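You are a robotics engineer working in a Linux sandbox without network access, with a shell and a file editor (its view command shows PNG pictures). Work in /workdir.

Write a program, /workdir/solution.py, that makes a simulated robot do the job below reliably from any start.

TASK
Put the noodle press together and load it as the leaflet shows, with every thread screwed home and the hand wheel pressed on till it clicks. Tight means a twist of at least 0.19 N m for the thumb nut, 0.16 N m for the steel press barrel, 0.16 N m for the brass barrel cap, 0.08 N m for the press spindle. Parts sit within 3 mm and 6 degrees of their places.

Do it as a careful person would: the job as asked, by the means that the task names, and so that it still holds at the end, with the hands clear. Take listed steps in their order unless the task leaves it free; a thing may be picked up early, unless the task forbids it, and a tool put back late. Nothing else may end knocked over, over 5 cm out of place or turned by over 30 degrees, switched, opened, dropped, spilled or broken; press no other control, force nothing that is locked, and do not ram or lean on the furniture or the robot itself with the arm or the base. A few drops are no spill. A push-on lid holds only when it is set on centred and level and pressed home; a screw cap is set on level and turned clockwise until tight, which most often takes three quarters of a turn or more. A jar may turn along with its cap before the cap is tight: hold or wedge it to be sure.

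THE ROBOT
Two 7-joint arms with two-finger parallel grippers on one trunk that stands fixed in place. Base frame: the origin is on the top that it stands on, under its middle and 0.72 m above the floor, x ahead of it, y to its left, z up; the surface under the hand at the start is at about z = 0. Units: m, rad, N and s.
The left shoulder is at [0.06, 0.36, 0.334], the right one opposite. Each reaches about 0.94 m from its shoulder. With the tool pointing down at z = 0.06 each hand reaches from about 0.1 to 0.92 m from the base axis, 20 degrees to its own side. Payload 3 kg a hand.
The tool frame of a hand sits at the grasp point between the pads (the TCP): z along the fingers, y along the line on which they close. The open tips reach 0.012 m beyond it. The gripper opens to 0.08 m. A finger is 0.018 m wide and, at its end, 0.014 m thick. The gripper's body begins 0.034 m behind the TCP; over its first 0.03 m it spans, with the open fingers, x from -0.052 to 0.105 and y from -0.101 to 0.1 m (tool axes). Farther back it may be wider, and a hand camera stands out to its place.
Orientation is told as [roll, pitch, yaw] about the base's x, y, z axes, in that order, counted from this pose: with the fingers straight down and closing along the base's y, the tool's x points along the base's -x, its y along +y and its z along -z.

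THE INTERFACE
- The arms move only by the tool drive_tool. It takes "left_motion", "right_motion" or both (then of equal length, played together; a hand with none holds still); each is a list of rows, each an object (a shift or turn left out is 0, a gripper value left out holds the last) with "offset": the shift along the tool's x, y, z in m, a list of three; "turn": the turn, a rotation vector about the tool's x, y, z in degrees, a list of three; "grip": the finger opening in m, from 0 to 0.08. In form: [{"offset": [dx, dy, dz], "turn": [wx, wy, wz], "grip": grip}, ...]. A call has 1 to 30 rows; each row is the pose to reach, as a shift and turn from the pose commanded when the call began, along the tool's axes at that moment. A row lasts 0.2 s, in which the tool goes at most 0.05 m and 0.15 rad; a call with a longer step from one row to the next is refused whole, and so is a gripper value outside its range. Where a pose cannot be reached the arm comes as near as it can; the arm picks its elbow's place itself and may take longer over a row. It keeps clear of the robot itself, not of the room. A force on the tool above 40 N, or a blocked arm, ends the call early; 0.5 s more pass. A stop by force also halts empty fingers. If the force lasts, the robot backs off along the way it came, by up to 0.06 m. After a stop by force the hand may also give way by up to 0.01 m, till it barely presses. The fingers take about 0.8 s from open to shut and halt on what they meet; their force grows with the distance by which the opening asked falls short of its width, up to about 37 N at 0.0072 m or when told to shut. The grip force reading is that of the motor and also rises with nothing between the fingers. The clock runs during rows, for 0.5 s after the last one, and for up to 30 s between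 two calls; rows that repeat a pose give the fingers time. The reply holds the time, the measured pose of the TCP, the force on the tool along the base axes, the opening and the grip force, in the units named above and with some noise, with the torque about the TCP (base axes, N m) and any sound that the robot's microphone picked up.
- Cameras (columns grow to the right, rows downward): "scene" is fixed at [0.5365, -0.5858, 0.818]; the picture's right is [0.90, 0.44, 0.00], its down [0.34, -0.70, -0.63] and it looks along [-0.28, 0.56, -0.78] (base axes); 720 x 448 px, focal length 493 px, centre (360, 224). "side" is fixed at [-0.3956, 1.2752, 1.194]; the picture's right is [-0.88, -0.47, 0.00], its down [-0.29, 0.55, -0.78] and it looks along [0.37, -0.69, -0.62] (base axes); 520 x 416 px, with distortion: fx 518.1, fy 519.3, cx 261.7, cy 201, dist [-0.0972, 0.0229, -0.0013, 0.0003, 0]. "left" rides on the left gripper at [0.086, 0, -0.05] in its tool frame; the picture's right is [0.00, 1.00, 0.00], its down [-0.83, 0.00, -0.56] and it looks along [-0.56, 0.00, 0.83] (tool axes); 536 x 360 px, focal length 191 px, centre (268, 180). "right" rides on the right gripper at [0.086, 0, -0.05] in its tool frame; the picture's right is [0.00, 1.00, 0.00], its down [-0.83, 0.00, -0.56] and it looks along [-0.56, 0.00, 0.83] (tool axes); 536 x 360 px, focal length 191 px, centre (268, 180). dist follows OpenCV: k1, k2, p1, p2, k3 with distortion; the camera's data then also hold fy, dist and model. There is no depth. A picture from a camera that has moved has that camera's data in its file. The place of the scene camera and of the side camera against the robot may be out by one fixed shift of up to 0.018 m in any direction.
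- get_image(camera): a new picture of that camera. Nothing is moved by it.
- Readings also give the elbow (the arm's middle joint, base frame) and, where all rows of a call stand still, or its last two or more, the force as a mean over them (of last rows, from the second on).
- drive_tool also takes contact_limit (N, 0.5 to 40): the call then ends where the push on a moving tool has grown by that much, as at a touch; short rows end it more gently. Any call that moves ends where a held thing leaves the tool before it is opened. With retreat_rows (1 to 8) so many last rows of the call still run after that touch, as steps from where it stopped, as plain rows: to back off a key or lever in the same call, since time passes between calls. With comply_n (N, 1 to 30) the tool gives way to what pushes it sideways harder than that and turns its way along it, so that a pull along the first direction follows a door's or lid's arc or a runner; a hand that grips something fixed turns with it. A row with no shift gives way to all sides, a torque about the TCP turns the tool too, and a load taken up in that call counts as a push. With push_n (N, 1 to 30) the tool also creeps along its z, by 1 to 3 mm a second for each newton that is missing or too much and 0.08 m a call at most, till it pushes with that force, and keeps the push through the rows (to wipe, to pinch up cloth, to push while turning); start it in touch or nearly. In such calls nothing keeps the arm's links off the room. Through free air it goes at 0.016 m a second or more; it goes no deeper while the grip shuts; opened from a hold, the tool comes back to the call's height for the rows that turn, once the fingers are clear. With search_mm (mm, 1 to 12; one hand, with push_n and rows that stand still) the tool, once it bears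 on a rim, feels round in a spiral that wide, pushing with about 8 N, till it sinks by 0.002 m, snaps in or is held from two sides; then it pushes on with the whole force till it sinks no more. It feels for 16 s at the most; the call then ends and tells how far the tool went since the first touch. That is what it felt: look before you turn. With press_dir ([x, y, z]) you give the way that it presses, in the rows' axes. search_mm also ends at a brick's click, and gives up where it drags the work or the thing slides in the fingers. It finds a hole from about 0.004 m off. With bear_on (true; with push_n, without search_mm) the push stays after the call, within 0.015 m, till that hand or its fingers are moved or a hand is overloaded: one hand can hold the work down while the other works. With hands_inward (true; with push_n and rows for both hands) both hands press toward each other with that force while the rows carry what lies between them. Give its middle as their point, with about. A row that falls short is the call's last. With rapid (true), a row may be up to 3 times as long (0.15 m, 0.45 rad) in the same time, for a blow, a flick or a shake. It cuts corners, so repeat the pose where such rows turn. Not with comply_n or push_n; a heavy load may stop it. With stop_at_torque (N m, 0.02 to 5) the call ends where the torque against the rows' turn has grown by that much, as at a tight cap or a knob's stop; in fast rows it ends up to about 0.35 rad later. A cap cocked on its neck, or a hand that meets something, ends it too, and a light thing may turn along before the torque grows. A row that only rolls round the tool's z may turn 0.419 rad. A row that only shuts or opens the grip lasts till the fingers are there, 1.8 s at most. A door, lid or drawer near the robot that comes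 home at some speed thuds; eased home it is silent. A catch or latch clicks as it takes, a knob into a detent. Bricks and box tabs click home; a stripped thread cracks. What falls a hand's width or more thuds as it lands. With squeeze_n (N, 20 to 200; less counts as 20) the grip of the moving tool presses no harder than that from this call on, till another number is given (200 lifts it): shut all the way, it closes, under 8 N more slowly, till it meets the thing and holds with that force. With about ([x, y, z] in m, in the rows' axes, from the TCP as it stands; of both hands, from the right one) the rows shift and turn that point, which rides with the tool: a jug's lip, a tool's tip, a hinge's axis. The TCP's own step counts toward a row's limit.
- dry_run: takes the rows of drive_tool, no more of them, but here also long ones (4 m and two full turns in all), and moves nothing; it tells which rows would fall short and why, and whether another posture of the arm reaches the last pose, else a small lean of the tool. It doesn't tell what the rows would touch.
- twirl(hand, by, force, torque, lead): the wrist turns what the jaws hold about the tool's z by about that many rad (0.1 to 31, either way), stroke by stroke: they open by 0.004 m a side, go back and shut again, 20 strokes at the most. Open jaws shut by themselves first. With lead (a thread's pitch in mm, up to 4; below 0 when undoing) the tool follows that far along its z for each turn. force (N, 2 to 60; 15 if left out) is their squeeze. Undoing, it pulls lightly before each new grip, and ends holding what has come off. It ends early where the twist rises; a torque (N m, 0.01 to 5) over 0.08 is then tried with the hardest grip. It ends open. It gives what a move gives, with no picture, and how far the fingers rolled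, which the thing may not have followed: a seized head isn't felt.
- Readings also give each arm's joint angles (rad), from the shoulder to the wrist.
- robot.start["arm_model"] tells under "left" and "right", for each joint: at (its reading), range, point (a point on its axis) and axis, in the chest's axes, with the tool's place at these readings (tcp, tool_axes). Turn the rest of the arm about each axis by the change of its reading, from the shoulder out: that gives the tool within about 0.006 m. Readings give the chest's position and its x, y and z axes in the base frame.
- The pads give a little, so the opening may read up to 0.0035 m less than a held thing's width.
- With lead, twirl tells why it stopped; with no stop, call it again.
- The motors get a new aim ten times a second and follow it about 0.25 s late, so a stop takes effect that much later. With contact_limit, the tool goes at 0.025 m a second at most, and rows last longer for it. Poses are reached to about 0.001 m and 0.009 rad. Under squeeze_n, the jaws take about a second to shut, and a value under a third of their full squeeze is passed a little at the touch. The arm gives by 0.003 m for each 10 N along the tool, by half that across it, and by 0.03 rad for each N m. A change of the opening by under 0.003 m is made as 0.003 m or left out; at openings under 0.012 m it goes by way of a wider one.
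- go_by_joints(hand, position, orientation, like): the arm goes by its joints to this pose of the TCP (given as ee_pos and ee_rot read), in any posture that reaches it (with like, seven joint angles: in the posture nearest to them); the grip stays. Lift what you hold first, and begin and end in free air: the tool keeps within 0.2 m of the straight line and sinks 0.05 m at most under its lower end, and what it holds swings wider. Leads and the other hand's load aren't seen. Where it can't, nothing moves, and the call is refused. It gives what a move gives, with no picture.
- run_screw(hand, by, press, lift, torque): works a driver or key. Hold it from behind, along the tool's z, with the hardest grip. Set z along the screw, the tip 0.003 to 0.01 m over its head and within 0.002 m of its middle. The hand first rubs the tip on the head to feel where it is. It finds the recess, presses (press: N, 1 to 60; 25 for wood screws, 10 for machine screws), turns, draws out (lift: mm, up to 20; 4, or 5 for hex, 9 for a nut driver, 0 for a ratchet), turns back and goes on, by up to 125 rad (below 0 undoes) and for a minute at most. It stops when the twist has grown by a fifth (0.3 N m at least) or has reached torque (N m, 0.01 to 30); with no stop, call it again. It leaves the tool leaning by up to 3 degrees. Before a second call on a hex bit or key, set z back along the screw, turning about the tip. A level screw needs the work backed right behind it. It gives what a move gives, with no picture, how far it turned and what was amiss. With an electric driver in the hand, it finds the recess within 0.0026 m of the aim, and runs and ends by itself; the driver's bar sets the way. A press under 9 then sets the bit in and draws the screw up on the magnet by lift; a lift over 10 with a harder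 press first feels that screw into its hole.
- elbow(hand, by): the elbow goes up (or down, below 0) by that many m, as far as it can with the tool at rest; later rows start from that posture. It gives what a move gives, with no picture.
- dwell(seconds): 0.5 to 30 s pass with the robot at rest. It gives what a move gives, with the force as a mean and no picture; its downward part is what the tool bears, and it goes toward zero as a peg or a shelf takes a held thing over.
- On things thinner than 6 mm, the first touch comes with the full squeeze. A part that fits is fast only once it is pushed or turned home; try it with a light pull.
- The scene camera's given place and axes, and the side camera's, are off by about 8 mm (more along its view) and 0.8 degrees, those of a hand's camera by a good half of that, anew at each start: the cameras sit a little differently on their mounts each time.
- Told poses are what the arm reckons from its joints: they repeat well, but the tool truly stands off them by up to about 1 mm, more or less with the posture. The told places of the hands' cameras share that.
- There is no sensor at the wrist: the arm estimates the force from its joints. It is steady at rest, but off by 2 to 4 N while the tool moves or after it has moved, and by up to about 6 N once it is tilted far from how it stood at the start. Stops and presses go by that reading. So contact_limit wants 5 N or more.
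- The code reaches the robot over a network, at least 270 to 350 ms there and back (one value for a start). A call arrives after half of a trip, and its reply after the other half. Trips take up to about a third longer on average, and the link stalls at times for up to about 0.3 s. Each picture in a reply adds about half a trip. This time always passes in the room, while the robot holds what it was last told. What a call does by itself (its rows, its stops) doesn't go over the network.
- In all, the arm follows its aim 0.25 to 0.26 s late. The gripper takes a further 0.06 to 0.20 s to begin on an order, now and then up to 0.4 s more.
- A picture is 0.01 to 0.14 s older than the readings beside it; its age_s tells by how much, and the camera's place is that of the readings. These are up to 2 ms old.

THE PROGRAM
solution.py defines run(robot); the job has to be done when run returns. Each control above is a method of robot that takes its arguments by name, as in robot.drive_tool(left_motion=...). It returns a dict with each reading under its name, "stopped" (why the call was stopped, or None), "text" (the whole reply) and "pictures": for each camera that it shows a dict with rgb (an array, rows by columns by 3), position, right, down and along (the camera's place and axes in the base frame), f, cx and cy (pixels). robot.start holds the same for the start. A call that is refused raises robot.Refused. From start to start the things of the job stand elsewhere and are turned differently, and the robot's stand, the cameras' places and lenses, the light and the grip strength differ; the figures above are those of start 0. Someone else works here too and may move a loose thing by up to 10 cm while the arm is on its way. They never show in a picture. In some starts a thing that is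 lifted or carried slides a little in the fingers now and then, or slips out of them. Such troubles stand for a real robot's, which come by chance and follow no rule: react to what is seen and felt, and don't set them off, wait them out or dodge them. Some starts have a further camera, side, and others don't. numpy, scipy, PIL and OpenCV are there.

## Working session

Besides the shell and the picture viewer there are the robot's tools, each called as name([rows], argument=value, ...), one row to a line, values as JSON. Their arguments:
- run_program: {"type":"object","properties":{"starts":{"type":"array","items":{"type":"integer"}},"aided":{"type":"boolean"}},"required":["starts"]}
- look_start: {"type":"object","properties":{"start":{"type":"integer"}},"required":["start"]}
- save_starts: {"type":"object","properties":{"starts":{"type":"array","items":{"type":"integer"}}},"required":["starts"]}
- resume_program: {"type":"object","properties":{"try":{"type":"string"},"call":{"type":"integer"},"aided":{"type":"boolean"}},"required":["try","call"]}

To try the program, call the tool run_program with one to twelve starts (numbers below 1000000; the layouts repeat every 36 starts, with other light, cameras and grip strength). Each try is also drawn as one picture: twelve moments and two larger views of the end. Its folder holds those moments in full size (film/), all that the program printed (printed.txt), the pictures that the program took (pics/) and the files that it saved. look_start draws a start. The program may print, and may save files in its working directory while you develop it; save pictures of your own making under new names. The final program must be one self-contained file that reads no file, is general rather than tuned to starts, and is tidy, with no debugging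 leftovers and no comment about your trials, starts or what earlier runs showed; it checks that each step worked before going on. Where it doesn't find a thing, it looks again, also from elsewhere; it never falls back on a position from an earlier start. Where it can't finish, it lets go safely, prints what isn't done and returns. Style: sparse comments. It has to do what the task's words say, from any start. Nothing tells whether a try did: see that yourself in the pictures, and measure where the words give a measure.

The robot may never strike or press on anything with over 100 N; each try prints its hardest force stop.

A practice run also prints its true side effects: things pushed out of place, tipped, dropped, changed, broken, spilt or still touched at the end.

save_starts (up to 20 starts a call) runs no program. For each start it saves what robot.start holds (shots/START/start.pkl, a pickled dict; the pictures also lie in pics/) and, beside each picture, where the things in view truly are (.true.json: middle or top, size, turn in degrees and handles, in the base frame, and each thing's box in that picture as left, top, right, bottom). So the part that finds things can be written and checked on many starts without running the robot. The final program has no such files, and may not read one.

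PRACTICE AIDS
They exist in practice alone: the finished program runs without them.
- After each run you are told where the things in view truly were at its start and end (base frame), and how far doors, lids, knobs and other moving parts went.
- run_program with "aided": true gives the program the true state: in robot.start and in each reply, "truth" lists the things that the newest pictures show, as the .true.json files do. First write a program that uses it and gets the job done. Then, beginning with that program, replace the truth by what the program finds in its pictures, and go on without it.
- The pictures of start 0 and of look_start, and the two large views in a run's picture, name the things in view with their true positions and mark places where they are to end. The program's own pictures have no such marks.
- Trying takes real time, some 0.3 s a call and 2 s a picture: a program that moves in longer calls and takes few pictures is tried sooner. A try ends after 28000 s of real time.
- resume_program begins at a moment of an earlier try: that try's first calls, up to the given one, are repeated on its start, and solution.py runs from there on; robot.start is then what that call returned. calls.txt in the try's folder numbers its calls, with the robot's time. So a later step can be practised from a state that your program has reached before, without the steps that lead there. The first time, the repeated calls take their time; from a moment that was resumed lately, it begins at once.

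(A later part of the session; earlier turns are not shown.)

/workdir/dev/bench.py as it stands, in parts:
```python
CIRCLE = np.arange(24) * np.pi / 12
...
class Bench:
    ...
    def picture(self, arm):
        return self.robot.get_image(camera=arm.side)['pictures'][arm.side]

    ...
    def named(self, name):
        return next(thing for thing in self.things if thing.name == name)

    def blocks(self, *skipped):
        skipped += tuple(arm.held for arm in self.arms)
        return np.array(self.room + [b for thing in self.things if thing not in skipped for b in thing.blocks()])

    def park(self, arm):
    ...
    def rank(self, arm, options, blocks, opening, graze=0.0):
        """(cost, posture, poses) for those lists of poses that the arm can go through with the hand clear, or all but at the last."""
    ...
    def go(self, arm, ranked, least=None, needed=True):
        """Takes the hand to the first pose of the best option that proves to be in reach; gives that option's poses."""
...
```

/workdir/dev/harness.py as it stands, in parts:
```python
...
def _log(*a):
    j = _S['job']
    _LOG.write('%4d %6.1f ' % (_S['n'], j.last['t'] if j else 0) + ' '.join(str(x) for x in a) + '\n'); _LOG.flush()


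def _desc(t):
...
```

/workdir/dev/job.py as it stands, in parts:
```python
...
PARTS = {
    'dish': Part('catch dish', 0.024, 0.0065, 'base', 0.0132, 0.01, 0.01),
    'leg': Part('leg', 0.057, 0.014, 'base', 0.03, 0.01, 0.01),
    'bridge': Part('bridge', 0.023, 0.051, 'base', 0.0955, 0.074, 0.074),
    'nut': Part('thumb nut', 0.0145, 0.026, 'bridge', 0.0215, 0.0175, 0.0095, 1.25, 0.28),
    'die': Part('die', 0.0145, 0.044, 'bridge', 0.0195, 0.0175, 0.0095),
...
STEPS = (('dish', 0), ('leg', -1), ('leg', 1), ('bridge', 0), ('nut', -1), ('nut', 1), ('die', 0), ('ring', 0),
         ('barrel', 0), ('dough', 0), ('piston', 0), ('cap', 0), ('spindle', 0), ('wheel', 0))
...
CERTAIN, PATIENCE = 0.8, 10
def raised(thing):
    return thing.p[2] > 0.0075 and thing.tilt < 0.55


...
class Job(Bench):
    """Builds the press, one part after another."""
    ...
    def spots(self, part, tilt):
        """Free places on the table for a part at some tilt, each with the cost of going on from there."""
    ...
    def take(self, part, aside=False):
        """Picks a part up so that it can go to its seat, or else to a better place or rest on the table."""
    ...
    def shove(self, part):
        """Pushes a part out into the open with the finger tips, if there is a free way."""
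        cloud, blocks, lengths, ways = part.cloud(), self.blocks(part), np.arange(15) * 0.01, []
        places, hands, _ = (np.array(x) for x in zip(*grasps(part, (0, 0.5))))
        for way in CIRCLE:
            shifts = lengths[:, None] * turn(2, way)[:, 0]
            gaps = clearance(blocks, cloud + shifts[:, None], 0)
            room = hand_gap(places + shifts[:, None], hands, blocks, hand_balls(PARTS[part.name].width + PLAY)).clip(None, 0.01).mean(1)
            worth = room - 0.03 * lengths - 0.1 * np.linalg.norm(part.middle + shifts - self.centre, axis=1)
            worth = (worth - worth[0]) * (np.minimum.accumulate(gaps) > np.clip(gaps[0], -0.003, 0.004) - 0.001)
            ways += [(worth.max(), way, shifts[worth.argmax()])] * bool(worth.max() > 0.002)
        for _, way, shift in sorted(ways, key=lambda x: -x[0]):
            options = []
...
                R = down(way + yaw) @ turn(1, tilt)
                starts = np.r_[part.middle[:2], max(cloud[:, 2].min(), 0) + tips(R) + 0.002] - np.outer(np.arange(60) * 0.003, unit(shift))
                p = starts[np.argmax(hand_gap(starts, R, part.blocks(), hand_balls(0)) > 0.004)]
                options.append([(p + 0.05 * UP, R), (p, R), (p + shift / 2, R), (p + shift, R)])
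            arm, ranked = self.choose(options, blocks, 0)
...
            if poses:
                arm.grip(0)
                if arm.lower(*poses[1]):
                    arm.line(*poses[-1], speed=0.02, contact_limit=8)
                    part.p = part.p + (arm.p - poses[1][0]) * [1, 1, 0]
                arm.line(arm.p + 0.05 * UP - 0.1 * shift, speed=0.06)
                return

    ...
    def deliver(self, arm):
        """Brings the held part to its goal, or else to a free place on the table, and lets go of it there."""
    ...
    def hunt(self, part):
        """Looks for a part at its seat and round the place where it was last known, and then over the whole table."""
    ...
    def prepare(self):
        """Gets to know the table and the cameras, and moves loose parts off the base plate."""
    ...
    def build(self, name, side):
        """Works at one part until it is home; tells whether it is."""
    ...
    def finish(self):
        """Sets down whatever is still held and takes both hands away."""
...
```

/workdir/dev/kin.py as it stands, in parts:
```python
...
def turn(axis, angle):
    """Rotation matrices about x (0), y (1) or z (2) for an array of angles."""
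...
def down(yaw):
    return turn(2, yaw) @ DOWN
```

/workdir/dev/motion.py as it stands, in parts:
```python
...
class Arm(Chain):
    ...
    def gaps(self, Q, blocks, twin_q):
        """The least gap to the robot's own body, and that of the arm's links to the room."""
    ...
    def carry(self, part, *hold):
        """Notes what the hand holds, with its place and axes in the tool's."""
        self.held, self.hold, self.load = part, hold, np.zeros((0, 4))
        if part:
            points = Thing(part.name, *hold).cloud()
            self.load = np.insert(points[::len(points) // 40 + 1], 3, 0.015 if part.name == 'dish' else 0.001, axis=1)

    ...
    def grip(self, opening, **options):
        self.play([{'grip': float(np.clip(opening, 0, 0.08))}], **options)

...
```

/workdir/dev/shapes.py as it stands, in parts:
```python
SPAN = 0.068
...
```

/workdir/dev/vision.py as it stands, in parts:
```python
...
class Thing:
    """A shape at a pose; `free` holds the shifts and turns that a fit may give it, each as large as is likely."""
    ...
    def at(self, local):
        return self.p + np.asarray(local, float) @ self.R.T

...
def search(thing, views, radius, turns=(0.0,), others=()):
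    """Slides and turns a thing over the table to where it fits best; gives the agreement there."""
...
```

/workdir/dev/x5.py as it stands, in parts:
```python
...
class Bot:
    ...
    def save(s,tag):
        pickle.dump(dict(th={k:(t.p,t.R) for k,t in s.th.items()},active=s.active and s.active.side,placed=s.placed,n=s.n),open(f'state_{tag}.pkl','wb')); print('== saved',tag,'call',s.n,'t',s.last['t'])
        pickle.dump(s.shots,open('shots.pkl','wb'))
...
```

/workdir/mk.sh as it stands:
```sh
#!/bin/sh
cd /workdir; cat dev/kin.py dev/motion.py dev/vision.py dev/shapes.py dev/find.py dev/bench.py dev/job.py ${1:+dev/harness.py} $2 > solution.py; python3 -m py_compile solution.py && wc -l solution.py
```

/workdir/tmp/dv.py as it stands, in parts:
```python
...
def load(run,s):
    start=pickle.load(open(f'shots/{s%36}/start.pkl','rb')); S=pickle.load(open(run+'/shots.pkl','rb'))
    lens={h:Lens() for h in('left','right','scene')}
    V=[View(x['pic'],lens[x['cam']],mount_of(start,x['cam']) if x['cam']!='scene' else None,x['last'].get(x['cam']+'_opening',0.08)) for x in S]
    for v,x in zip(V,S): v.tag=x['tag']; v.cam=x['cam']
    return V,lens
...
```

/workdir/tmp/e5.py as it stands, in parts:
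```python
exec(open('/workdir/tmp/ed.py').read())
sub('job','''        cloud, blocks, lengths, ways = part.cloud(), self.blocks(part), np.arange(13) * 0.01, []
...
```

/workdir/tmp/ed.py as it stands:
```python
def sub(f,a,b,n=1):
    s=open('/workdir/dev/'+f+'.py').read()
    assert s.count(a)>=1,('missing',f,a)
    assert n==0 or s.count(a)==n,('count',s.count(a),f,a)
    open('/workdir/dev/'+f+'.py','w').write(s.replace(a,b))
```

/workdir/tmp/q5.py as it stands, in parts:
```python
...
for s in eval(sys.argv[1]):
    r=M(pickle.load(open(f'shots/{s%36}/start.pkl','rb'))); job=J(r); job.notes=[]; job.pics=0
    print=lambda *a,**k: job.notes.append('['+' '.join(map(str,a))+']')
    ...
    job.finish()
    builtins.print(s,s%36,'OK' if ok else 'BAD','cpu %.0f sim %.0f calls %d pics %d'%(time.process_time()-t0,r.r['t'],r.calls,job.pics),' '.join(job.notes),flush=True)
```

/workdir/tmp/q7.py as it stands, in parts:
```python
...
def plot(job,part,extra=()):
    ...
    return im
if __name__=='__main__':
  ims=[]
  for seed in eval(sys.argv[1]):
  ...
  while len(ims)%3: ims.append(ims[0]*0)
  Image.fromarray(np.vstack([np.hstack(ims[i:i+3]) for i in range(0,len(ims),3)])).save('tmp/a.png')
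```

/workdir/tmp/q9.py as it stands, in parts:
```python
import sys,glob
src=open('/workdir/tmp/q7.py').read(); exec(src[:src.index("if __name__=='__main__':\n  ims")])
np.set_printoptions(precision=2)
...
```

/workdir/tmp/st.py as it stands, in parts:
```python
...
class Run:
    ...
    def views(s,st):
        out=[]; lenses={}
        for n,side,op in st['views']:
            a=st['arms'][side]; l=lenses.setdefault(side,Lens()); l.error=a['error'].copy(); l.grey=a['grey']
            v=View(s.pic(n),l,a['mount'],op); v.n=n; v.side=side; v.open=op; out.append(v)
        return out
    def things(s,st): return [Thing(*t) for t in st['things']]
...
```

```bash
cd /workdir && for s in 38 46; do echo "#### $s"; grep "DROPPED\|RESULT\|!!!\|hunted" runs/028_start$s/log.txt | sed 's/TRUE c/T/; s/foot [0-9-]* //' | awk '$1>(s==38?1199:644)' s=$s | cut -c1-120 | awk '{k=$3 $4; if (k!=p && k!=pp) print; pp=p; p=k}' ; done
```

```text
#### 38
1207 2440.9 !!! spindle it was not where it had been
1207 2440.9 === RESULT spindle FAILED(5)
1228 2469.7 DROPPED nut p[ 288.8 -120.5    0. ] yaw -0.1 tilt 0.0 T[321. -63.   8.] yaw 122.0 tilt 0
1262 2522.0 hunted nut p[320.9 -61.8   0. ] yaw 0.0 tilt 0.0 T[321. -63.   8.] yaw 122.0 tilt 0
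1290 2568.8 === RESULT nut(0)
1290 2568.8 !!! die no hand can take it where it lies
1369 2684.5 hunted die p[ 411.2 -583.5    0. ] yaw 0.0 tilt 0.0 T[ 410. -583.    4.] yaw -10.0 tilt 0
1450 2807.0 === RESULT die FAILED(5)
1450 2807.0 !!! ring no hand can take it where it lies
1478 2855.2 hunted ring p[ 312.9 -485.     0. ] yaw 0.0 tilt 0.0 T[ 312. -484.    4.] yaw -20.0 tilt 0
1562 3009.9 === RESULT ring FAILED(5)
1562 3009.9 !!! barrel no hand can take it where it lies
1583 3049.1 hunted barrel p[ 166.1 -443.8    0. ] yaw 0.0 tilt 0.0 T[ 165. -443.   32.] yaw 19.0 tilt 0
1646 3174.9 === RESULT barrel FAILED(5)
1646 3174.9 !!! piston no hand can take it where it lies
1673 3226.8 hunted piston p[ 407.5 -405.8    0. ] yaw 0.0 tilt 0.0 T[ 407. -406.   11.] yaw 4.0 tilt 0
1754 3387.2 === RESULT piston FAILED(5)
1772 3419.4 DROPPED wheel p[ 400.1 -350.     0. ] yaw -0.1 tilt 0.1 T[ 391. -395.    9.] yaw 124.0 tilt 0
1903 3692.1 !!! wheel it is nowhere to be seen
2244 4394.9 hunted wheel p[ 391.8 -395.8    0.7] yaw 68.4 tilt 0.8 T[ 391. -395.    9.] yaw 124.0 tilt 0
2274 4448.1 === RESULT wheel(3)
2274 4448.1 !!! dough no hand can take it where it lies
2301 4492.2 hunted dough p[ 466.1 -346.3    0. ] yaw 0.0 tilt 0.0 T[ 465. -346.   17.] yaw -123.0 tilt 0
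2379 4630.7 === RESULT dough FAILED(5)
2381 4639.0 !!! dish(0) leg(0) leg(4) bridge(0) nut FAILED(5) cap FAILED(5) spindle FAILED(5)
2381 4639.0 !!! nut(0) die FAILED(5) ring FAILED(5) barrel FAILED(5) piston FAILED(5) wheel(3) dough FAILED(5)
#### 46
 731 1351.8 hunted nut p[ 419.1 -178.7    0. ] yaw 0.0 tilt 0.0 T[ 418. -179.    8.] yaw -7.0 tilt 0
 757 1392.3 === RESULT nut(2)
 757 1392.3 !!! spindle no hand can take it where it lies
 783 1466.7 hunted spindle p[476.  135.6   5.6] yaw -121.1 tilt 80.0 T[461. 111.  11.] yaw -36.0 tilt 80
 803 1526.5 DROPPED spindle p[430.4  40.2   0. ] yaw 3.0 tilt 90.0 T[334. 183.  11.] yaw -24.0 tilt 80
 857 1652.6 === RESULT spindle(1)
 872 1681.5 !!! nut the fingers met something on their way down
 898 1725.0 hunted nut p[244.1  79.    0. ] yaw 0.0 tilt 0.0 T[245.  78.   8.] yaw -66.0 tilt 0
 921 1768.9 DROPPED nut p[271.8  41.6   0. ] yaw 0.0 tilt 0.2 T[284. 122.   8.] yaw 14.0 tilt 0
1013 1914.0 === RESULT nut(1)
1040 1962.9 DROPPED cap p[228.  -16.4   0. ] yaw -0.0 tilt 0.2 T[230. -16.  14.] yaw 69.0 tilt 177
1064 2003.0 hunted cap p[229.1 -14.6  26. ] yaw 180.0 tilt 180.0 T[230. -16.  14.] yaw 69.0 tilt 177
1488 2873.9 === RESULT cap FAILED(0)
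1513 2917.2 DROPPED die p[ 304.3 -302.     0. ] yaw 0.0 tilt 0.2 T[ 372. -381.    4.] yaw 8.0 tilt 0
1547 2980.6 hunted die p[ 298.3 -295.5    0. ] yaw 0.0 tilt 0.0 T[ 372. -381.    4.] yaw 8.0 tilt 0
1574 3020.6 === RESULT die(0)
1598 3062.8 DROPPED piston p[218.8  45.7   0. ] yaw -0.1 tilt 0.0 T[172. 107.  11.] yaw -20.0 tilt 0
1634 3147.9 hunted piston p[236.  24.  18.] yaw 171.3 tilt 90.0 T[172. 107.  11.] yaw -20.0 tilt 0
1634 3147.9 !!! piston no hand can take it where it lies
1964 3944.9 === RESULT piston FAILED(5)
1990 4006.8 DROPPED wheel p[ 353.8 -150.5    0. ] yaw 0.1 tilt 0.2 T[ 335. -184.    9.] yaw -25.0 tilt 0
2014 4046.0 hunted wheel p[ 339.1 -126.     0. ] yaw 0.0 tilt 0.0 T[ 335. -184.    9.] yaw -25.0 tilt 0
2063 4128.1 !!! wheel it is not in the fingers
2063 4128.1 === RESULT wheel(1)
2082 4153.8 DROPPED barrel p[ 295.8 -121.9    0. ] yaw -0.0 tilt 0.1 T[ 250. -225.   32.] yaw -10.0 tilt 0
2194 4360.8 hunted barrel p[-23.3 -86.2  31.3] yaw -156.8 tilt 98.0 T[ 250. -225.   32.] yaw -10.0 tilt 0
2194 4360.8 !!! barrel no hand can take it where it lies
2319 4676.1 === RESULT barrel FAILED(5)
2341 4727.9 DROPPED ring p[ 207.3 -102.1    0. ] yaw 0.0 tilt 0.3 T[ 162. -193.    4.] yaw 16.0 tilt 0
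2367 4780.5 hunted ring p[259.3  94.3   6.2] yaw 120.1 tilt 15.2 T[ 162. -193.    4.] yaw 16.0 tilt 0
2403 4852.2 === RESULT ring(0)
2425 4885.5 DROPPED dough p[ 375.8 -209.4    0. ] yaw 0.1 tilt 0.1 T[ 416. -292.   17.] yaw -38.0 tilt 0
2452 4935.4 hunted dough p[ 489.7 -199.    16.8] yaw 115.7 tilt 90.0 T[ 416. -292.   17.] yaw -38.0 tilt 0
2452 4935.4 !!! dough no hand can take it where it lies
2559 5154.3 === RESULT dough FAILED(5)
2561 5170.0 !!! dish(0) leg(0) leg(3) bridge(0) nut(2) spindle(1) nut(1)
2561 5170.0 !!! cap FAILED(0) die(0) piston FAILED(5) wheel(1) barrel FAILED(5) ring(0) dough FAILED(5)
```

```bash
cd /workdir && cat > tmp/q10.py <<'E'
# replay the planner from logged states
import sys
src=open('/workdir/tmp/q7.py').read(); exec(src[:src.index("if __name__=='__main__':\n  ims")])
import re
ims=[]; PATIENCE=3
for run,n,name in eval(sys.argv[1]):
    S=pickle.load(open(f'runs/{run}/states.pkl','rb')); s=int(run.split('start')[1])
    r=M(pickle.load(open(f'shots/{s%36}/start.pkl','rb'))); job=J(r); job.notes=[]; job.pics=0
    for arm in job.arms: arm.line(np.r_[min(arm.p[0],0.58) if arm.p[2]>0.29 else arm.p[0],arm.p[1],max(arm.p[2],0.37)])
    for arm in sorted(job.arms,key=lambda arm:-arm.outward*arm.p[1]): job.park(arm)
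    job.room=[x for x in S if x['tag']=='explore'][0]['room']; job.active=job.arms[1]
    job.things=[Thing(*t) for t in [x for x in S if x['n']<=n][-1]['things']]
    line=[l for l in open(f'runs/{run}/log.txt') if re.match(r' *%d .*hunted'%n,l)][0]
    m=re.search(r'p\[(.*?)\] yaw (\S+) tilt (\S+)',line); p=np.array(m[1].split(),float)/1000; yaw,tilt=np.radians([float(m[2]),float(m[3])])
    part=Thing(name,p,turn(2,yaw+np.pi*(np.cos(tilt)<-1e-3))@turn(1,tilt))
    job.done=[x for x in job.things if x.name==name]; job.things.append(part)
    job.seat=lambda part,h,job=job: Thing(part.name,job.named('base').at([job.side*SPAN,0,{'base':0,'bridge':0.074,'barrel':0.086,'cap':0.14}[PARTS[part.name].support]+h]),turn(2,job.named('base').yaw))
    ims.append(plot(job,part)); t0=time.process_time()
    print=lambda *a,**k: job.notes.append('['+' '.join(map(str,a))[-22:]+']')
    ok=job.build(name,-1 if name in('leg','nut') else 0)
    builtins.print(run,n,name,'OK' if ok else 'BAD','cpu %.0f'%(time.process_time()-t0),' '.join(job.notes)[:200],flush=True)
while len(ims)%3: ims.append(ims[0]*0)
Image.fromarray(np.vstack([np.hstack(ims[i:i+3]) for i in range(0,len(ims),3)])).save(sys.argv[2] if len(sys.argv)>2 else 'tmp/a.png')
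E
export OMP_NUM_THREADS=1; python3 tmp/q10.py "[('028_start36',222,'leg'),('028_start40',268,'leg'),('028_start38',894,'cap')]" tmp/b.png > tmp/o1.txt 2>&1 & python3 tmp/q10.py "[('028_start46',1064,'cap'),('028_start46',1634,'piston'),('028_start46',2194,'barrel'),('028_start46',2452,'dough')]"; wait; cat tmp/o1.txt; python3 -c "
from PIL import Image; import numpy as np
Image.fromarray(np.vstack([np.array(Image.open(f)) for f in ('tmp/b.png','tmp/a.png')])).resize((900,742)).save('tmp/a.png')"
```

```text
028_start46 1064 cap OK cpu 15 r relay cap 90 l relay cap 0 l
028_start46 1634 piston BAD cpu 46 shoved 0 [d take it where it lay] shoved 0 [d take it where it lay] shoved 0 [d take it where it lay] shoved 0 [d take it where it lay]
028_start46 2194 barrel OK cpu 13 l relay barrel 98 l relay barrel 0 l
028_start46 2452 dough OK cpu 12 l relay dough 90 l relay dough 0 l
028_start36 222 leg BAD cpu 29 shoved 0 [d take it where it lay] shoved 0 [d take it where it lay] shoved 0 [d take it where it lay] shoved 0 [d take it where it lay]
028_start40 268 leg OK cpu 8 r relay leg 90 l relay leg 0 r
028_start38 894 cap BAD cpu 144 shoved 0 [d take it where it lay] shoved 0 [d take it where it lay] shoved 0 [d take it where it lay] shoved 0 [d take it where it lay]
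```

View /workdir/tmp/a.png

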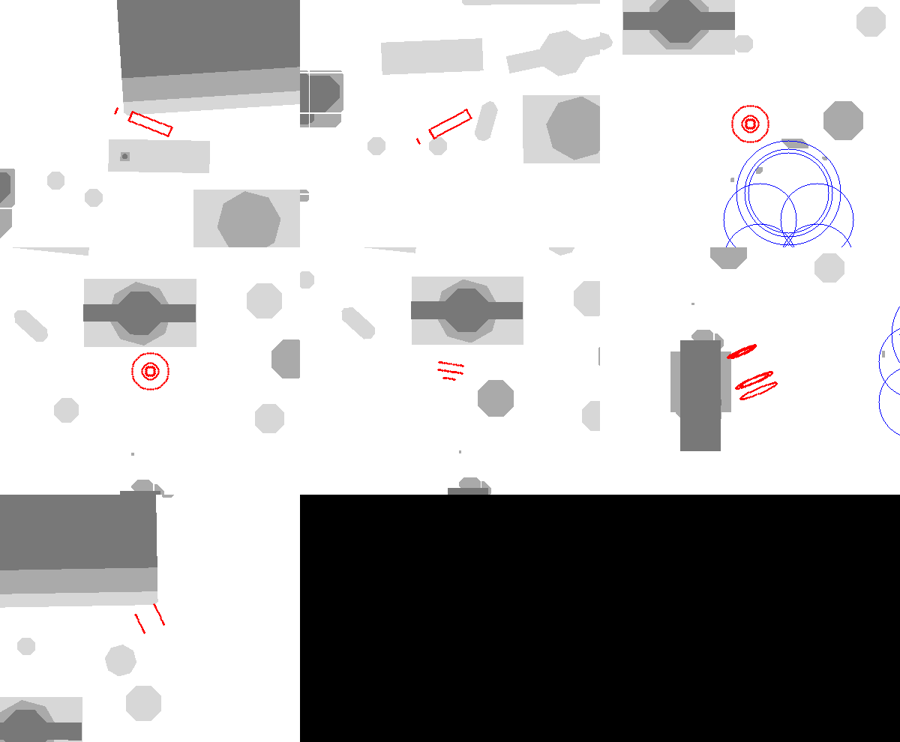

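```bash
cd /workdir && cat > tmp/e6.py <<'E'
exec(open('/workdir/tmp/ed.py').read())
sub('job','''            worth = (worth - worth[0]) * (np.minimum.accumulate(gaps) > np.clip(gaps[0], -0.003, 0.004) - 0.001)
            ways += [(worth.max(), way, shifts[worth.argmax()])] * bool(worth.max() > 0.002)
''','''            least = np.minimum.accumulate(gaps)
            worth = (worth - worth[0]) * np.clip(1 + least / 0.009, 0, 1)
            ways += [(worth[i], way, shifts[i]) for i in {worth.argmax(), worth[:7].argmax()} if worth[i] > 0.001]
''')
sub('job','''        for _, way, shift in sorted(ways, key=lambda x: -x[0]):''','''        for _, way, shift in sorted(ways, key=lambda x: -x[0]) if part.lying or part.name != 'leg' else ():''')
E
python3 tmp/e6.py; export OMP_NUM_THREADS=1; python3 tmp/q10.py "[('028_start36',222,'leg')]" tmp/b.png > tmp/o1.txt 2>&1 & python3 tmp/q10.py "[('028_start46',1634,'piston')]"; wait; cat tmp/o1.txt; sed -n '/def shove/,/def approach/p' dev/job.py
```

```text
028_start46 1634 piston BAD cpu 52 shoved 10 [d take it where it lay] shoved 0 [d take it where it lay] shoved 0 [d take it where it lay] shoved 0 [d take it where it lay]
028_start36 222 leg OK cpu 18 shoved 120 [d take it where it lay] r relay leg 90 r relay leg 0 r
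    def shove(self, part):
        """Pushes a part out into the open with the finger tips, if there is a free way."""
        cloud, blocks, lengths, ways = part.cloud(), self.blocks(part), np.arange(15) * 0.01, []
        places, hands, _ = (np.array(x) for x in zip(*grasps(part, (0, 0.5))))
        for way in CIRCLE:
            shifts = lengths[:, None] * turn(2, way)[:, 0]
            gaps = clearance(blocks, cloud + shifts[:, None], 0)
            room = hand_gap(places + shifts[:, None], hands, blocks, hand_balls(PARTS[part.name].width + PLAY)).clip(None, 0.01).mean(1)
            worth = room - 0.03 * lengths - 0.1 * np.linalg.norm(part.middle + shifts - self.centre, axis=1)
            least = np.minimum.accumulate(gaps)
            worth = (worth - worth[0]) * np.clip(1 + least / 0.009, 0, 1)
            ways += [(worth[i], way, shifts[i]) for i in {worth.argmax(), worth[:7].argmax()} if worth[i] > 0.001]
        for _, way, shift in sorted(ways, key=lambda x: -x[0]) if part.lying or part.name != 'leg' else ():
            options = []
            for yaw, tilt in product(CIRCLE[::3], TILTS):
                R = down(way + yaw) @ turn(1, tilt)
                starts = np.r_[part.middle[:2], max(cloud[:, 2].min(), 0) + tips(R) + 0.002] - np.outer(np.arange(60) * 0.003, unit(shift))
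                p = starts[np.argmax(hand_gap(starts, R, part.blocks(), hand_balls(0)) > 0.004)]
                options.append([(p + 0.05 * UP, R), (p, R), (p + shift / 2, R), (p + shift, R)])
            arm, ranked = self.choose(options, blocks, 0)
            poses = self.go(arm, [x for x in ranked if x[0] < CRAMPED], 0, False)
            if poses:
                arm.grip(0)
                if arm.lower(*poses[1]):
                    arm.line(*poses[-1], speed=0.02, contact_limit=8)
                    part.p = part.p + (arm.p - poses[1][0]) * [1, 1, 0]
                arm.line(arm.p + 0.05 * UP - 0.1 * shift, speed=0.06)
                return

    def approach(self, arm, part, ranked):
```

```bash
cd /workdir && cat > dev/x12.py <<'E'


# ---- stress test: parts are tipped over on purpose, then fetched again
_normal = _run
_oldseat = Job.seat


def _stress(robot):
    job = Job(robot); job.prepare()
    if job.named('base').p[1] < -0.35:
        steps = list(STEPS)
        while steps and job.build(*steps[0]): steps.pop(0)
        job.finish(); print('left', steps); return
    Job.seat = _seat
    rng = np.random.default_rng(int(abs(job.named('base').p[0]) * 1e7) % 9973)
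    res = []

    def drop(arm):
        part = arm.held
        for _ in range(30):
            xy = job.spots(part, 0)[0][1].p[:2] + rng.normal(0, 0.02, 2)
            z = rng.uniform(0.06, 0.12)
            opts = [[(np.r_[xy, z], down(y) @ turn(1, rng.uniform(1.0, 1.25)))] for y in CIRCLE[::2]]
            ranked = [x for x in job.rank(arm, opts, job.blocks(), 0.08) if x[0] < 5]
            if ranked and job.go(arm, ranked, None, False):
                break
        part.p = (arm.p + arm.R @ arm.hold[0]) * [1, 1, 0]; part.sure = False
        arm.carry(None); arm.grip(0.08); arm.line(rest=5); job.picture(arm)
        _log('DROPPED', _desc(part))

    names = ['leg', 'nut', 'cap', 'piston', 'wheel', 'barrel', 'dough']
    for name in [names[i] for i in rng.permutation(7)][:6]:
        job.side, job.shunned = -1 if name in ('leg', 'nut') else 0, []
        for arm in job.arms: arm.failures = 0
        part = [x for x in job.things if x.name == name][0]
        job.done = [x for x in job.things if x.name == name and x is not part]
        dropped, ok, setbacks, shove = False, False, 0, rng.random() < 0.3
        _log('=== STRESS', name, 'cpu %.0f' % _tm.process_time())
        for _ in range(20):
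            try:
                if job.active.held:
                    if not dropped:
                        dropped = True; drop(job.active)
                    elif job.goal is not None and raised(job.goal):
                        ok = True; job.goal = None; job.deliver(job.active)
                        break
                    else:
                        job.deliver(job.active)
                elif ok: break
                elif not part.sure: job.hunt(part)
                elif dropped and shove:
                    shove = False; _log('SHOVE', _desc(part)); job.shove(part); part.sure = False; _log('SHOVED', _desc(part))
                else: job.take(part)
            except Setback as e:
                print(name, e); setbacks += 1; job.shunned += [job.aim] * bool(job.aim)
                if setbacks > 3: break
        res.append(name + ('' if ok else ' FAILED') + '(%d)' % setbacks)
        _log('=== RESULT', res[-1])
        if job.active.held:
            job.active.carry(None); job.active.grip(0.08)
    job.finish(); print(' '.join(res))


def _seat(job, part, height):
    b = job.named('base'); z = {'base': 0, 'bridge': 0.074, 'barrel': 0.086, 'cap': 0.14}[PARTS[part.name].support]
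    return Thing(part.name, b.at([job.side * SPAN, 0, z + height]), turn(2, b.yaw))


_run = _stress
E
./mk.sh dev dev/x12.py
```

```text
1973 solution.py
```

run_program(starts=[41,48,49,50,51,53], aided=true)

```text
start 41: the program ran to its end; ended at 1157 s after 653 calls; force stops 0; side effects: none; picture: runs/029_start41/film.png
truly, at the start (base frame, m): press leg middle [0.353, -0.182, 0.048], turned -67.0 degrees; press leg middle [0.372, -0.228, 0.048], turned -67.0 degrees; green catch dish middle [0.24, -0.257, 0.011], turned 34.0 degrees; blue press bridge middle [0.425, -0.44, 0.01], turned 80.0 degrees; pierced brass die middle [0.294, -0.555, 0.004], turned -123.0 degrees; red seal ring middle [0.358, -0.749, 0.004], turned -137.0 degrees; rice dough plug middle [0.096, -0.551, 0.017], turned -6.0 degrees; wooden piston middle [0.2, -0.645, 0.011], turned -175.0 degrees; thumb nut middle [0.105, -0.217, 0.008], turned 6.0 degrees; thumb nut middle [0.101, -0.124, 0.008], turned -80.0 degrees; steel press barrel middle [0.494, -0.763, 0.032], turned 127.0 degrees; brass barrel cap middle [0.158, -0.462, 0.013], turned 130.0 degrees; press spindle middle [0.509, -0.152, 0.011], turned -149.0 degrees; black hand wheel middle [0.383, -0.585, 0.009], turned -34.0 degrees; pan support middle [0.357, -0.031, 0.048], turned 0.0 degrees; pan support middle [0.357, 0.013, 0.048], turned 0.0 degrees
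truly, at the end (base frame, m): press leg middle [0.315, -0.332, 0.053], turned -90.0 degrees; press leg middle [0.315, -0.468, 0.053], turned -90.0 degrees; green catch dish middle [0.316, -0.399, 0.021], turned -26.0 degrees; blue press bridge middle [0.436, 0.139, 0.014], turned -113.0 degrees; pierced brass die middle [0.294, -0.555, 0.004], turned -123.0 degrees; red seal ring middle [0.358, -0.749, 0.004], turned -137.0 degrees; rice dough plug middle [0.096, -0.551, 0.017], turned -6.0 degrees; wooden piston middle [0.2, -0.645, 0.011], turned -175.0 degrees; thumb nut middle [0.105, -0.217, 0.008], turned 6.0 degrees; thumb nut middle [0.101, -0.124, 0.008], turned -80.0 degrees; steel press barrel middle [0.494, -0.763, 0.032], turned 127.0 degrees; brass barrel cap middle [0.158, -0.462, 0.013], turned 130.0 degrees; press spindle middle [0.509, -0.152, 0.011], turned -149.0 degrees; black hand wheel middle [0.383, -0.585, 0.009], turned -34.0 degrees; leaflet middle [0.605, -0.442, 0.121], turned -90.0 degrees
solution.py:92: RuntimeWarning: invalid value encountered in divide
  return np.asarray(v, float) / np.linalg.norm(v)
291 bridge: the left arm found no way
528 bridge: it is not in the fingers
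560 bridge: no hand could take it where it lay
653 left [('bridge', 0), ('nut', -1), ('nut', 1), ('die', 0), ('ring', 0), ('barrel', 0), ('dough', 0), ('piston', 0), 
t 1157 cpu 231 rss 254

start 48: the program ran to its end; ended at 2174 s after 1147 calls; force stops 0; side effects: none; picture: runs/029_start48/film.png
truly, at the start (base frame, m): press leg middle [0.448, 0.137, 0.048], turned -99.0 degrees; press leg middle [0.44, 0.088, 0.048], turned -99.0 degrees; green catch dish middle [0.312, 0.097, 0.011], turned -13.0 degrees; blue press bridge middle [0.44, -0.115, 0.01], turned -92.0 degrees; pierced brass die middle [0.133, 0.075, 0.004], turned -31.0 degrees; red seal ring middle [0.419, -0.356, 0.004], turned 26.0 degrees; rice dough plug middle [0.305, -0.427, 0.017], turned -33.0 degrees; wooden piston middle [0.222, -0.187, 0.011], turned -32.0 degrees; thumb nut middle [0.359, 0.209, 0.008], turned -102.0 degrees; thumb nut middle [0.192, 0.203, 0.008], turned -139.0 degrees; steel press barrel middle [0.196, -0.315, 0.032], turned -154.0 degrees; brass barrel cap middle [0.283, -0.272, 0.013], turned -83.0 degrees; press spindle middle [0.162, -0.017, 0.011], turned 167.0 degrees; black hand wheel middle [0.423, -0.257, 0.009], turned 81.0 degrees; leaflet middle [0.621, -0.163, 0.121], turned -90.0 degrees; pan support middle [0.357, 0.269, 0.048], turned 0.0 degrees
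truly, at the end (base frame, m): press leg middle [0.32, -0.26, 0.043], turned -90.0 degrees; press leg middle [0.44, 0.088, 0.048], turned -99.0 degrees; green catch dish middle [0.312, 0.097, 0.011], turned -13.0 degrees; blue press bridge middle [0.441, -0.114, 0.01], turned -95.0 degrees; pierced brass die middle [0.133, 0.075, 0.004], turned -31.0 degrees; red seal ring middle [0.419, -0.356, 0.004], turned 26.0 degrees; rice dough plug middle [0.305, -0.427, 0.017], turned -33.0 degrees; wooden piston middle [0.26, 0.202, 0.011], turned -58.0 degrees; thumb nut middle [0.359, 0.209, 0.008], turned -102.0 degrees; thumb nut middle [0.22, -0.059, 0.008], turned 121.0 degrees; steel press barrel middle [0.49, -0.281, 0.026], turned -170.0 degrees; brass barrel cap middle [0.219, 0.074, 0.013], turned 125.0 degrees; press spindle middle [0.162, -0.017, 0.011], turned 167.0 degrees; black hand wheel middle [0.16, -0.12, 0.009], turned -165.0 degrees; burner frame middle [0.326, 0.57, 0.023], turned -90.0 degrees; small dough ball middle [0.22, -0.745, 0.021], turned -70.0 degrees
818 barrel no hand could take it where it lay
847 barrel no hand could take it where it lay
888 barrel the fingers did not close on it
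916 barrel no hand could take it where it lay
1147 cap FAILED(0) leg(0) wheel(0) barrel FAILED(4) nut(0) piston(0)
t 2174 cpu 372 rss 279

start 49: the program ran to its end; ended at 1962 s after 1011 calls; force stops 0; side effects: none; picture: runs/029_start49/film.png
truly, at the start (base frame, m): press leg middle [0.39, 0.267, 0.048], turned -90.0 degrees; press leg middle [0.39, 0.217, 0.048], turned -90.0 degrees; green catch dish middle [0.153, -0.06, 0.011], turned 68.0 degrees; blue press bridge middle [0.421, -0.039, 0.01], turned -98.0 degrees; pierced brass die middle [0.191, 0.053, 0.004], turned -165.0 degrees; red seal ring middle [0.411, -0.188, 0.004], turned 142.0 degrees; rice dough plug middle [0.307, -0.165, 0.017], turned 78.0 degrees; wooden piston middle [0.297, 0.162, 0.011], turned 146.0 degrees; thumb nut middle [0.219, 0.138, 0.008], turned 173.0 degrees; thumb nut middle [0.142, 0.245, 0.008], turned 127.0 degrees; steel press barrel middle [0.279, -0.398, 0.032], turned -109.0 degrees; brass barrel cap middle [0.457, -0.389, 0.013], turned -26.0 degrees; press spindle middle [0.498, 0.226, 0.011], turned -68.0 degrees; black hand wheel middle [0.122, -0.234, 0.009], turned -58.0 degrees; pan support middle [0.357, 0.457, 0.048], turned 0.0 degrees; pan support middle [0.357, 0.413, 0.048], turned 0.0 degrees
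truly, at the end (base frame, m): press leg middle [0.39, 0.267, 0.048], turned -90.0 degrees; press leg middle [0.219, -0.181, 0.043], turned 0.0 degrees; green catch dish middle [0.149, -0.053, 0.011], turned 70.0 degrees; blue press bridge middle [0.421, -0.039, 0.01], turned -98.0 degrees; pierced brass die middle [0.191, 0.053, 0.004], turned -165.0 degrees; red seal ring middle [0.411, -0.188, 0.004], turned 142.0 degrees; rice dough plug middle [0.298, -0.24, 0.017], turned 126.0 degrees; wooden piston middle [0.3, 0.161, 0.011], turned 6.0 degrees; thumb nut middle [0.219, 0.138, 0.008], turned 173.0 degrees; thumb nut middle [0.178, -0.101, 0.008], turned -63.0 degrees; steel press barrel middle [0.398, -0.3, 0.032], turned 161.0 degrees; brass barrel cap middle [0.457, -0.389, 0.013], turned -26.0 degrees; press spindle middle [0.498, 0.226, 0.011], turned -68.0 degrees; black hand wheel middle [0.238, 0.245, 0.027], turned -45.0 degrees; burner frame middle [0.326, 0.67, 0.023], turned -90.0 degrees; small dough ball middle [0.22, -0.725, 0.021], turned -20.0 degrees
125 barrel the left arm was held up on its way
291 nut no hand could take it where it lay
320 nut no hand could take it where it lay
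349 nut no hand could take it where it lay
378 nut no hand could take it where it lay
663 wheel it was not where it had been
739 wheel it was not where it had been
812 wheel the left arm was held up on its way
821 wheel the left arm was held up on its way
1011 barrel(1) nut FAILED(4) piston(0) leg(0) wheel FAILED(4) dough(0)
t 1962 cpu 406 rss 288

start 50: the program ran to its end; ended at 2069 s after 1306 calls; force stops 0; side effects: none; picture: runs/029_start50/film.png
truly, at the start (base frame, m): press leg middle [0.426, 0.235, 0.048], turned -94.0 degrees; press leg middle [0.422, 0.185, 0.048], turned -94.0 degrees; green catch dish middle [0.204, 0.205, 0.011], turned -18.0 degrees; blue press bridge middle [0.444, -0.016, 0.01], turned -93.0 degrees; pierced brass die middle [0.462, -0.153, 0.004], turned -110.0 degrees; red seal ring middle [0.138, -0.203, 0.004], turned -76.0 degrees; rice dough plug middle [0.335, -0.32, 0.017], turned 151.0 degrees; wooden piston middle [0.173, -0.061, 0.011], turned -73.0 degrees; thumb nut middle [0.234, 0.29, 0.008], turned 93.0 degrees; thumb nut middle [0.496, 0.289, 0.008], turned -28.0 degrees; steel press barrel middle [0.354, -0.21, 0.032], turned -138.0 degrees; brass barrel cap middle [0.252, -0.217, 0.013], turned 112.0 degrees; press spindle middle [0.298, 0.102, 0.014], turned 150.0 degrees; black hand wheel middle [0.203, 0.018, 0.009], turned 93.0 degrees; leaflet middle [0.623, -0.016, 0.121], turned -89.0 degrees; pan support middle [0.357, 0.369, 0.048], turned 0.0 degrees
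truly, at the end (base frame, m): press leg middle [0.426, 0.235, 0.048], turned -94.0 degrees; press leg middle [0.422, 0.185, 0.048], turned -94.0 degrees; green catch dish middle [0.204, 0.205, 0.011], turned -18.0 degrees; blue press bridge middle [0.444, -0.016, 0.01], turned -93.0 degrees; pierced brass die middle [0.462, -0.153, 0.004], turned -110.0 degrees; red seal ring middle [0.138, -0.203, 0.004], turned -76.0 degrees; rice dough plug middle [0.356, -0.699, 0.017], turned 5.0 degrees; wooden piston middle [0.202, -0.12, 0.011], turned 95.0 degrees; thumb nut middle [0.234, 0.29, 0.008], turned 93.0 degrees; thumb nut middle [0.201, 0.059, 0.008], turned 112.0 degrees; steel press barrel middle [0.321, -0.241, 0.032], turned 75.0 degrees; brass barrel cap middle [0.32, 0.159, 0.013], turned 52.0 degrees; press spindle middle [0.14, 0.099, 0.011], turned 122.0 degrees; black hand wheel middle [0.201, -0.001, 0.009], turned 20.0 degrees; burner frame middle [0.326, 0.67, 0.023], turned -90.0 degrees; small dough ball middle [0.22, -0.725, 0.021], turned -20.0 degrees
337 wheel it is not in the fingers
430 nut it is not in the fingers
474 nut the left arm found no way
752 dough it is not in the fingers
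966 dough the right arm found no way
1062 dough the right arm found no way
1158 dough the right arm found no way
1306 cap(0) wheel(1) piston(0) nut(2) dough(4) barrel(0)
t 2068 cpu 308 rss 285

start 51: the program ran to its end; ended at 1563 s after 845 calls; force stops 0; side effects: none; picture: runs/029_start51/film.png
truly, at the start (base frame, m): press leg middle [0.368, 0.195, 0.048], turned -92.0 degrees; press leg middle [0.366, 0.145, 0.048], turned -92.0 degrees; green catch dish middle [0.234, 0.118, 0.011], turned 173.0 degrees; blue press bridge middle [0.431, -0.086, 0.01], turned -90.0 degrees; pierced brass die middle [0.229, -0.315, 0.004], turned -93.0 degrees; red seal ring middle [0.384, -0.349, 0.004], turned 6.0 degrees; rice dough plug middle [0.315, -0.265, 0.017], turned 62.0 degrees; wooden piston middle [0.422, -0.269, 0.011], turned -170.0 degrees; thumb nut middle [0.587, 0.135, 0.008], turned 60.0 degrees; thumb nut middle [0.38, 0.034, 0.008], turned 16.0 degrees; steel press barrel middle [0.313, -0.443, 0.032], turned 135.0 degrees; brass barrel cap middle [0.062, -0.154, 0.013], turned -87.0 degrees; press spindle middle [0.44, 0.134, 0.011], turned -175.0 degrees; black hand wheel middle [0.215, -0.164, 0.009], turned -152.0 degrees; leaflet middle [0.622, -0.138, 0.121], turned -91.0 degrees; pan support middle [0.357, 0.269, 0.048], turned 0.0 degrees
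truly, at the end (base frame, m): press leg middle [0.368, 0.195, 0.048], turned -92.0 degrees; press leg middle [0.179, -0.04, 0.043], turned -150.0 degrees; green catch dish middle [0.234, 0.118, 0.011], turned 173.0 degrees; blue press bridge middle [0.431, -0.086, 0.01], turned -90.0 degrees; pierced brass die middle [0.229, -0.315, 0.004], turned -93.0 degrees; red seal ring middle [0.384, -0.349, 0.004], turned 6.0 degrees; rice dough plug middle [0.299, -0.261, 0.017], turned -108.0 degrees; wooden piston middle [0.399, -0.241, 0.011], turned 151.0 degrees; thumb nut middle [0.587, 0.135, 0.008], turned 60.0 degrees; thumb nut middle [0.073, -0.04, 0.008], turned 80.0 degrees; steel press barrel middle [0.481, 0.24, 0.032], turned 45.0 degrees; brass barrel cap middle [0.119, -0.12, 0.013], turned -11.0 degrees; press spindle middle [0.439, 0.144, 0.011], turned 112.0 degrees; black hand wheel middle [0.215, -0.164, 0.009], turned -152.0 degrees; small dough ball middle [0.22, -0.745, 0.021], turned -70.0 degrees; small dough ball middle [0.22, -0.825, 0.021], turned -20.0 degrees
186 nut it was not where it had been
219 nut no hand could take it where it lay
254 nut no hand could take it where it lay
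287 nut no hand could take it where it lay
643 barrel the left arm was held up on its way
845 nut FAILED(4) cap(0) piston(0) dough(0) barrel(1) leg(0)
t 1562 cpu 264 rss 273

start 53: the program ran to its end; ended at 1351 s after 782 calls; force stops 0; side effects: none; picture: runs/029_start53/film.png
truly, at the start (base frame, m): press leg middle [0.451, 0.358, 0.048], turned -92.0 degrees; press leg middle [0.45, 0.308, 0.048], turned -92.0 degrees; green catch dish middle [0.201, 0.273, 0.011], turned -97.0 degrees; blue press bridge middle [0.435, 0.105, 0.01], turned -100.0 degrees; pierced brass die middle [0.415, -0.168, 0.004], turned 156.0 degrees; red seal ring middle [0.194, -0.243, 0.004], turned -116.0 degrees; rice dough plug middle [0.42, -0.274, 0.017], turned 118.0 degrees; wooden piston middle [0.226, -0.163, 0.011], turned 7.0 degrees; thumb nut middle [0.221, 0.091, 0.008], turned -82.0 degrees; thumb nut middle [0.215, 0.179, 0.008], turned -121.0 degrees; steel press barrel middle [0.156, -0.077, 0.032], turned -61.0 degrees; brass barrel cap middle [0.36, -0.071, 0.013], turned -90.0 degrees; press spindle middle [0.169, 0.107, 0.011], turned -140.0 degrees; black hand wheel middle [0.441, -0.048, 0.009], turned 73.0 degrees; leaflet middle [0.62, 0.058, 0.121], turned -91.0 degrees; pan support middle [0.357, 0.469, 0.048], turned 0.0 degrees
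truly, at the end (base frame, m): press leg middle [0.451, 0.358, 0.048], turned -92.0 degrees; press leg middle [0.421, -0.28, 0.043], turned 90.0 degrees; green catch dish middle [0.201, 0.273, 0.011], turned -97.0 degrees; blue press bridge middle [0.435, 0.105, 0.01], turned -100.0 degrees; pierced brass die middle [0.415, -0.168, 0.004], turned 156.0 degrees; red seal ring middle [0.194, -0.243, 0.004], turned -116.0 degrees; rice dough plug middle [0.376, 0.0, 0.017], turned 141.0 degrees; wooden piston middle [0.299, -0.139, 0.011], turned 53.0 degrees; thumb nut middle [0.221, 0.091, 0.008], turned -82.0 degrees; thumb nut middle [0.2, 0.02, 0.008], turned -16.0 degrees; steel press barrel middle [0.156, -0.077, 0.032], turned -61.0 degrees; brass barrel cap middle [0.299, -0.24, 0.013], turned 105.0 degrees; press spindle middle [0.169, 0.107, 0.011], turned -140.0 degrees; black hand wheel middle [0.358, -0.061, 0.009], turned 43.0 degrees; pan support middle [0.357, 0.601, 0.048], turned 0.0 degrees; pan support middle [0.357, 0.557, 0.048], turned 0.0 degrees
truly, parts that move: second left window handle turns from 0 (shut) to 90 (open) degrees: 0 at the start, 0 to 0 on the way, 0 at the end
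442 dough the fingers met something on their way down
477 dough the fingers met something on their way down
512 dough the fingers met something on their way down
559 dough the fingers met something on their way down
782 piston(0) cap(0) wheel(0) dough FAILED(4) nut(0) leg(0)
t 1351 cpu 219 rss 263
```

```bash
cd /workdir; cat > tmp/lk.sh <<'E'
#!/bin/sh
# key events: RUN FROM TO
awk -v a=$2 -v b=$3 '$1+0>=a && $1+0<=b' runs/$1/log.txt | grep "STRESS\|DROPPED\|RESULT\|!!!\|hunted\|took with\|SHOVE\|refit\|replan" | sed 's/TRUE c/T/; s/foot [0-9-]* //; s/views.*//; s/took with \(.\)[a-z]* goal/took \1 ->/; s/  */ /g' | awk '{$2=""; print}' | sed '/took/s/ T\[.* hold/ hold/' | cut -c1-${4:-125}
E
chmod +x tmp/lk.sh; tmp/lk.sh 029_start41 100 420; echo ...; tmp/lk.sh 029_start41 500 660 | head -30
```

```text
132  refit 1.13 dish p[ 240.5 -256.2 0.4] yaw 0.0 tilt 0.0 T[ 240. -257. 11.] yaw 34.0 tilt 0
138  took l -> dish p[ 315.4 -400.8 10. ] yaw 90.1 tilt 0.0 hold [ 0.6 -28.4 41.5]
144  refit 0.23 base p[ 316.8 -398.4 -0. ] yaw 90.3 tilt 0.0
154  refit 0.91 base p[ 316.7 -398.4 0.2] yaw 90.1 tilt 0.0
154  refit 1.11 dish p[ 316.8 -398.4 10.2] yaw -59.7 tilt 0.1 T[ 316. -399. 21.] yaw -26.0 tilt 0
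166  refit 1.01 leg p[ 372. -228.4 4.5] yaw 113.6 tilt 0.0 T[ 372. -228. 48.] yaw -67.0 tilt 0
172  took r -> leg p[ 316.8 -466.4 10.2] yaw 90.1 tilt 0.0 hold [-0.2 0. 56.9]
179  refit 1.16 base p[ 314.7 -400.8 -0.7] yaw 90.2 tilt 0.0
189  refit 1.04 base p[ 315. -400.4 -0.7] yaw 90.2 tilt 0.0
189  refit 1.10 leg p[ 315.3 -468.8 9.5] yaw 89.5 tilt 0.5 T[ 315. -468. 53.] yaw -90.0 tilt 0
202  refit 1.03 leg p[ 353.5 -180.7 5.4] yaw 113.2 tilt 0.0 T[ 353. -182. 48.] yaw -67.0 tilt 0
208  took l -> leg p[ 314.8 -332.4 9.3] yaw 90.2 tilt 0.0 hold [ 0.4 0. 57.4]
215  refit 1.20 base p[ 316.9 -398.8 0.2] yaw 90.4 tilt 0.0
225  refit 1.09 base p[ 316.6 -398.9 0.1] yaw 90.0 tilt 0.0
225  refit 0.84 leg p[ 316.8 -331.5 10.1] yaw 91.5 tilt 0.6 T[ 315. -332. 53.] yaw -90.0 tilt 0
237  refit 1.16 bridge p[ 425.1 -440.8 0.3] yaw 80.2 tilt 0.0 T[ 425. -440. 10.] yaw 80.0 tilt 0
243  took r -> bridge p[ 220. -118.9 0. ] yaw 120.0 tilt 0.0 hold [-7.8 -0.2 24.6]
258  refit 1.22 bridge p[ 219.8 -118.9 0.1] yaw 120.6 tilt 0.0 T[ 220. -118. 10.] yaw 120.0 tilt 0
270  refit 1.19 bridge p[ 220.4 -117.6 1.5] yaw 120.4 tilt 0.0 T[ 220. -118. 10.] yaw 120.0 tilt 0
276  took l -> bridge p[ 316.6 -398.9 74.1] yaw 90.0 tilt 0.0 hold [ 0.7 -0.2 23.7]
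291  !!! bridge: the left arm found no way
308  refit 1.24 bridge p[ 220.2 -119.8 1.2] yaw -60.2 tilt 0.0 T[ 220. -121. 10.] yaw -60.0 tilt 0
315  refit 1.22 bridge p[ 220.2 -119.8 1.3] yaw -60.2 tilt 0.0 T[ 220. -121. 10.] yaw -60.0 tilt 0
321  took l -> bridge p[ 316.6 -398.9 74.1] yaw 90.0 tilt 0.0 hold [ 0.9 -0.2 23.3]
344  !!! bridge: the left arm found no way
361  refit 1.24 bridge p[ 220.1 -119.2 1.6] yaw -60.0 tilt 0.0 T[ 220. -120. 10.] yaw -60.0 tilt 0
368  refit 1.24 bridge p[ 220.1 -119.4 1.7] yaw -59.9 tilt 0.0 T[ 220. -120. 10.] yaw -60.0 tilt 0
374  took l -> bridge p[ 316.6 -398.9 74.1] yaw 90.0 tilt 0.0 hold [ 1. -0.1 23.3]
387  !!! bridge: the left arm found no way
404  refit 1.22 bridge p[ 220.7 -120.6 1.2] yaw -59.7 tilt 0.0 T[ 220. -121. 10.] yaw -60.0 tilt 0
411  refit 1.20 bridge p[ 220.6 -120.6 1.3] yaw -59.7 tilt 0.0 T[ 220. -121. 10.] yaw -60.0 tilt 0
417  took l -> bridge p[ 316.6 -398.9 74.1] yaw 90.0 tilt 0.0 hold [ 0.7 -0.2 23.2]
...
506  refit 1.22 bridge p[ 220.5 -118.5 1.7] yaw 119.9 tilt 0.0 T[ 220. -120. 10.] yaw 120.0 tilt 0
512  took l -> bridge p[ 316.6 -398.9 74.1] yaw 90.0 tilt 0.0 hold [ 0.1 -0.2 24.1]
524  !!! bridge: the left arm found no way
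528  !!! bridge: it is not in the fingers
560  hunted bridge p[435. 138.8 4.2] yaw 67.5 tilt 5.8 T[436. 139. 14.] yaw -113.0 tilt 6
560  !!! bridge: no hand could take it where it lay
589  hunted bridge p[434.9 138.5 4.7] yaw 67.5 tilt 6.0 T[436. 139. 14.] yaw -113.0 tilt 6
589  !!! bridge: no hand could take it where it lay
620  hunted bridge p[435. 138.6 4.7] yaw 67.5 tilt 5.6 T[436. 139. 14.] yaw -113.0 tilt 6
620  !!! bridge: no hand could take it where it lay
649  hunted bridge p[434.8 138.5 4.6] yaw 67.5 tilt 6.0 T[436. 139. 14.] yaw -113.0 tilt 6
649  !!! bridge: no hand could take it where it lay
653  !!! left [('bridge', 0), ('nut', -1), ('nut', 1), ('die', 0), ('ring', 0), ('barrel', 0), ('dough', 0), ('piston', 0), (
```

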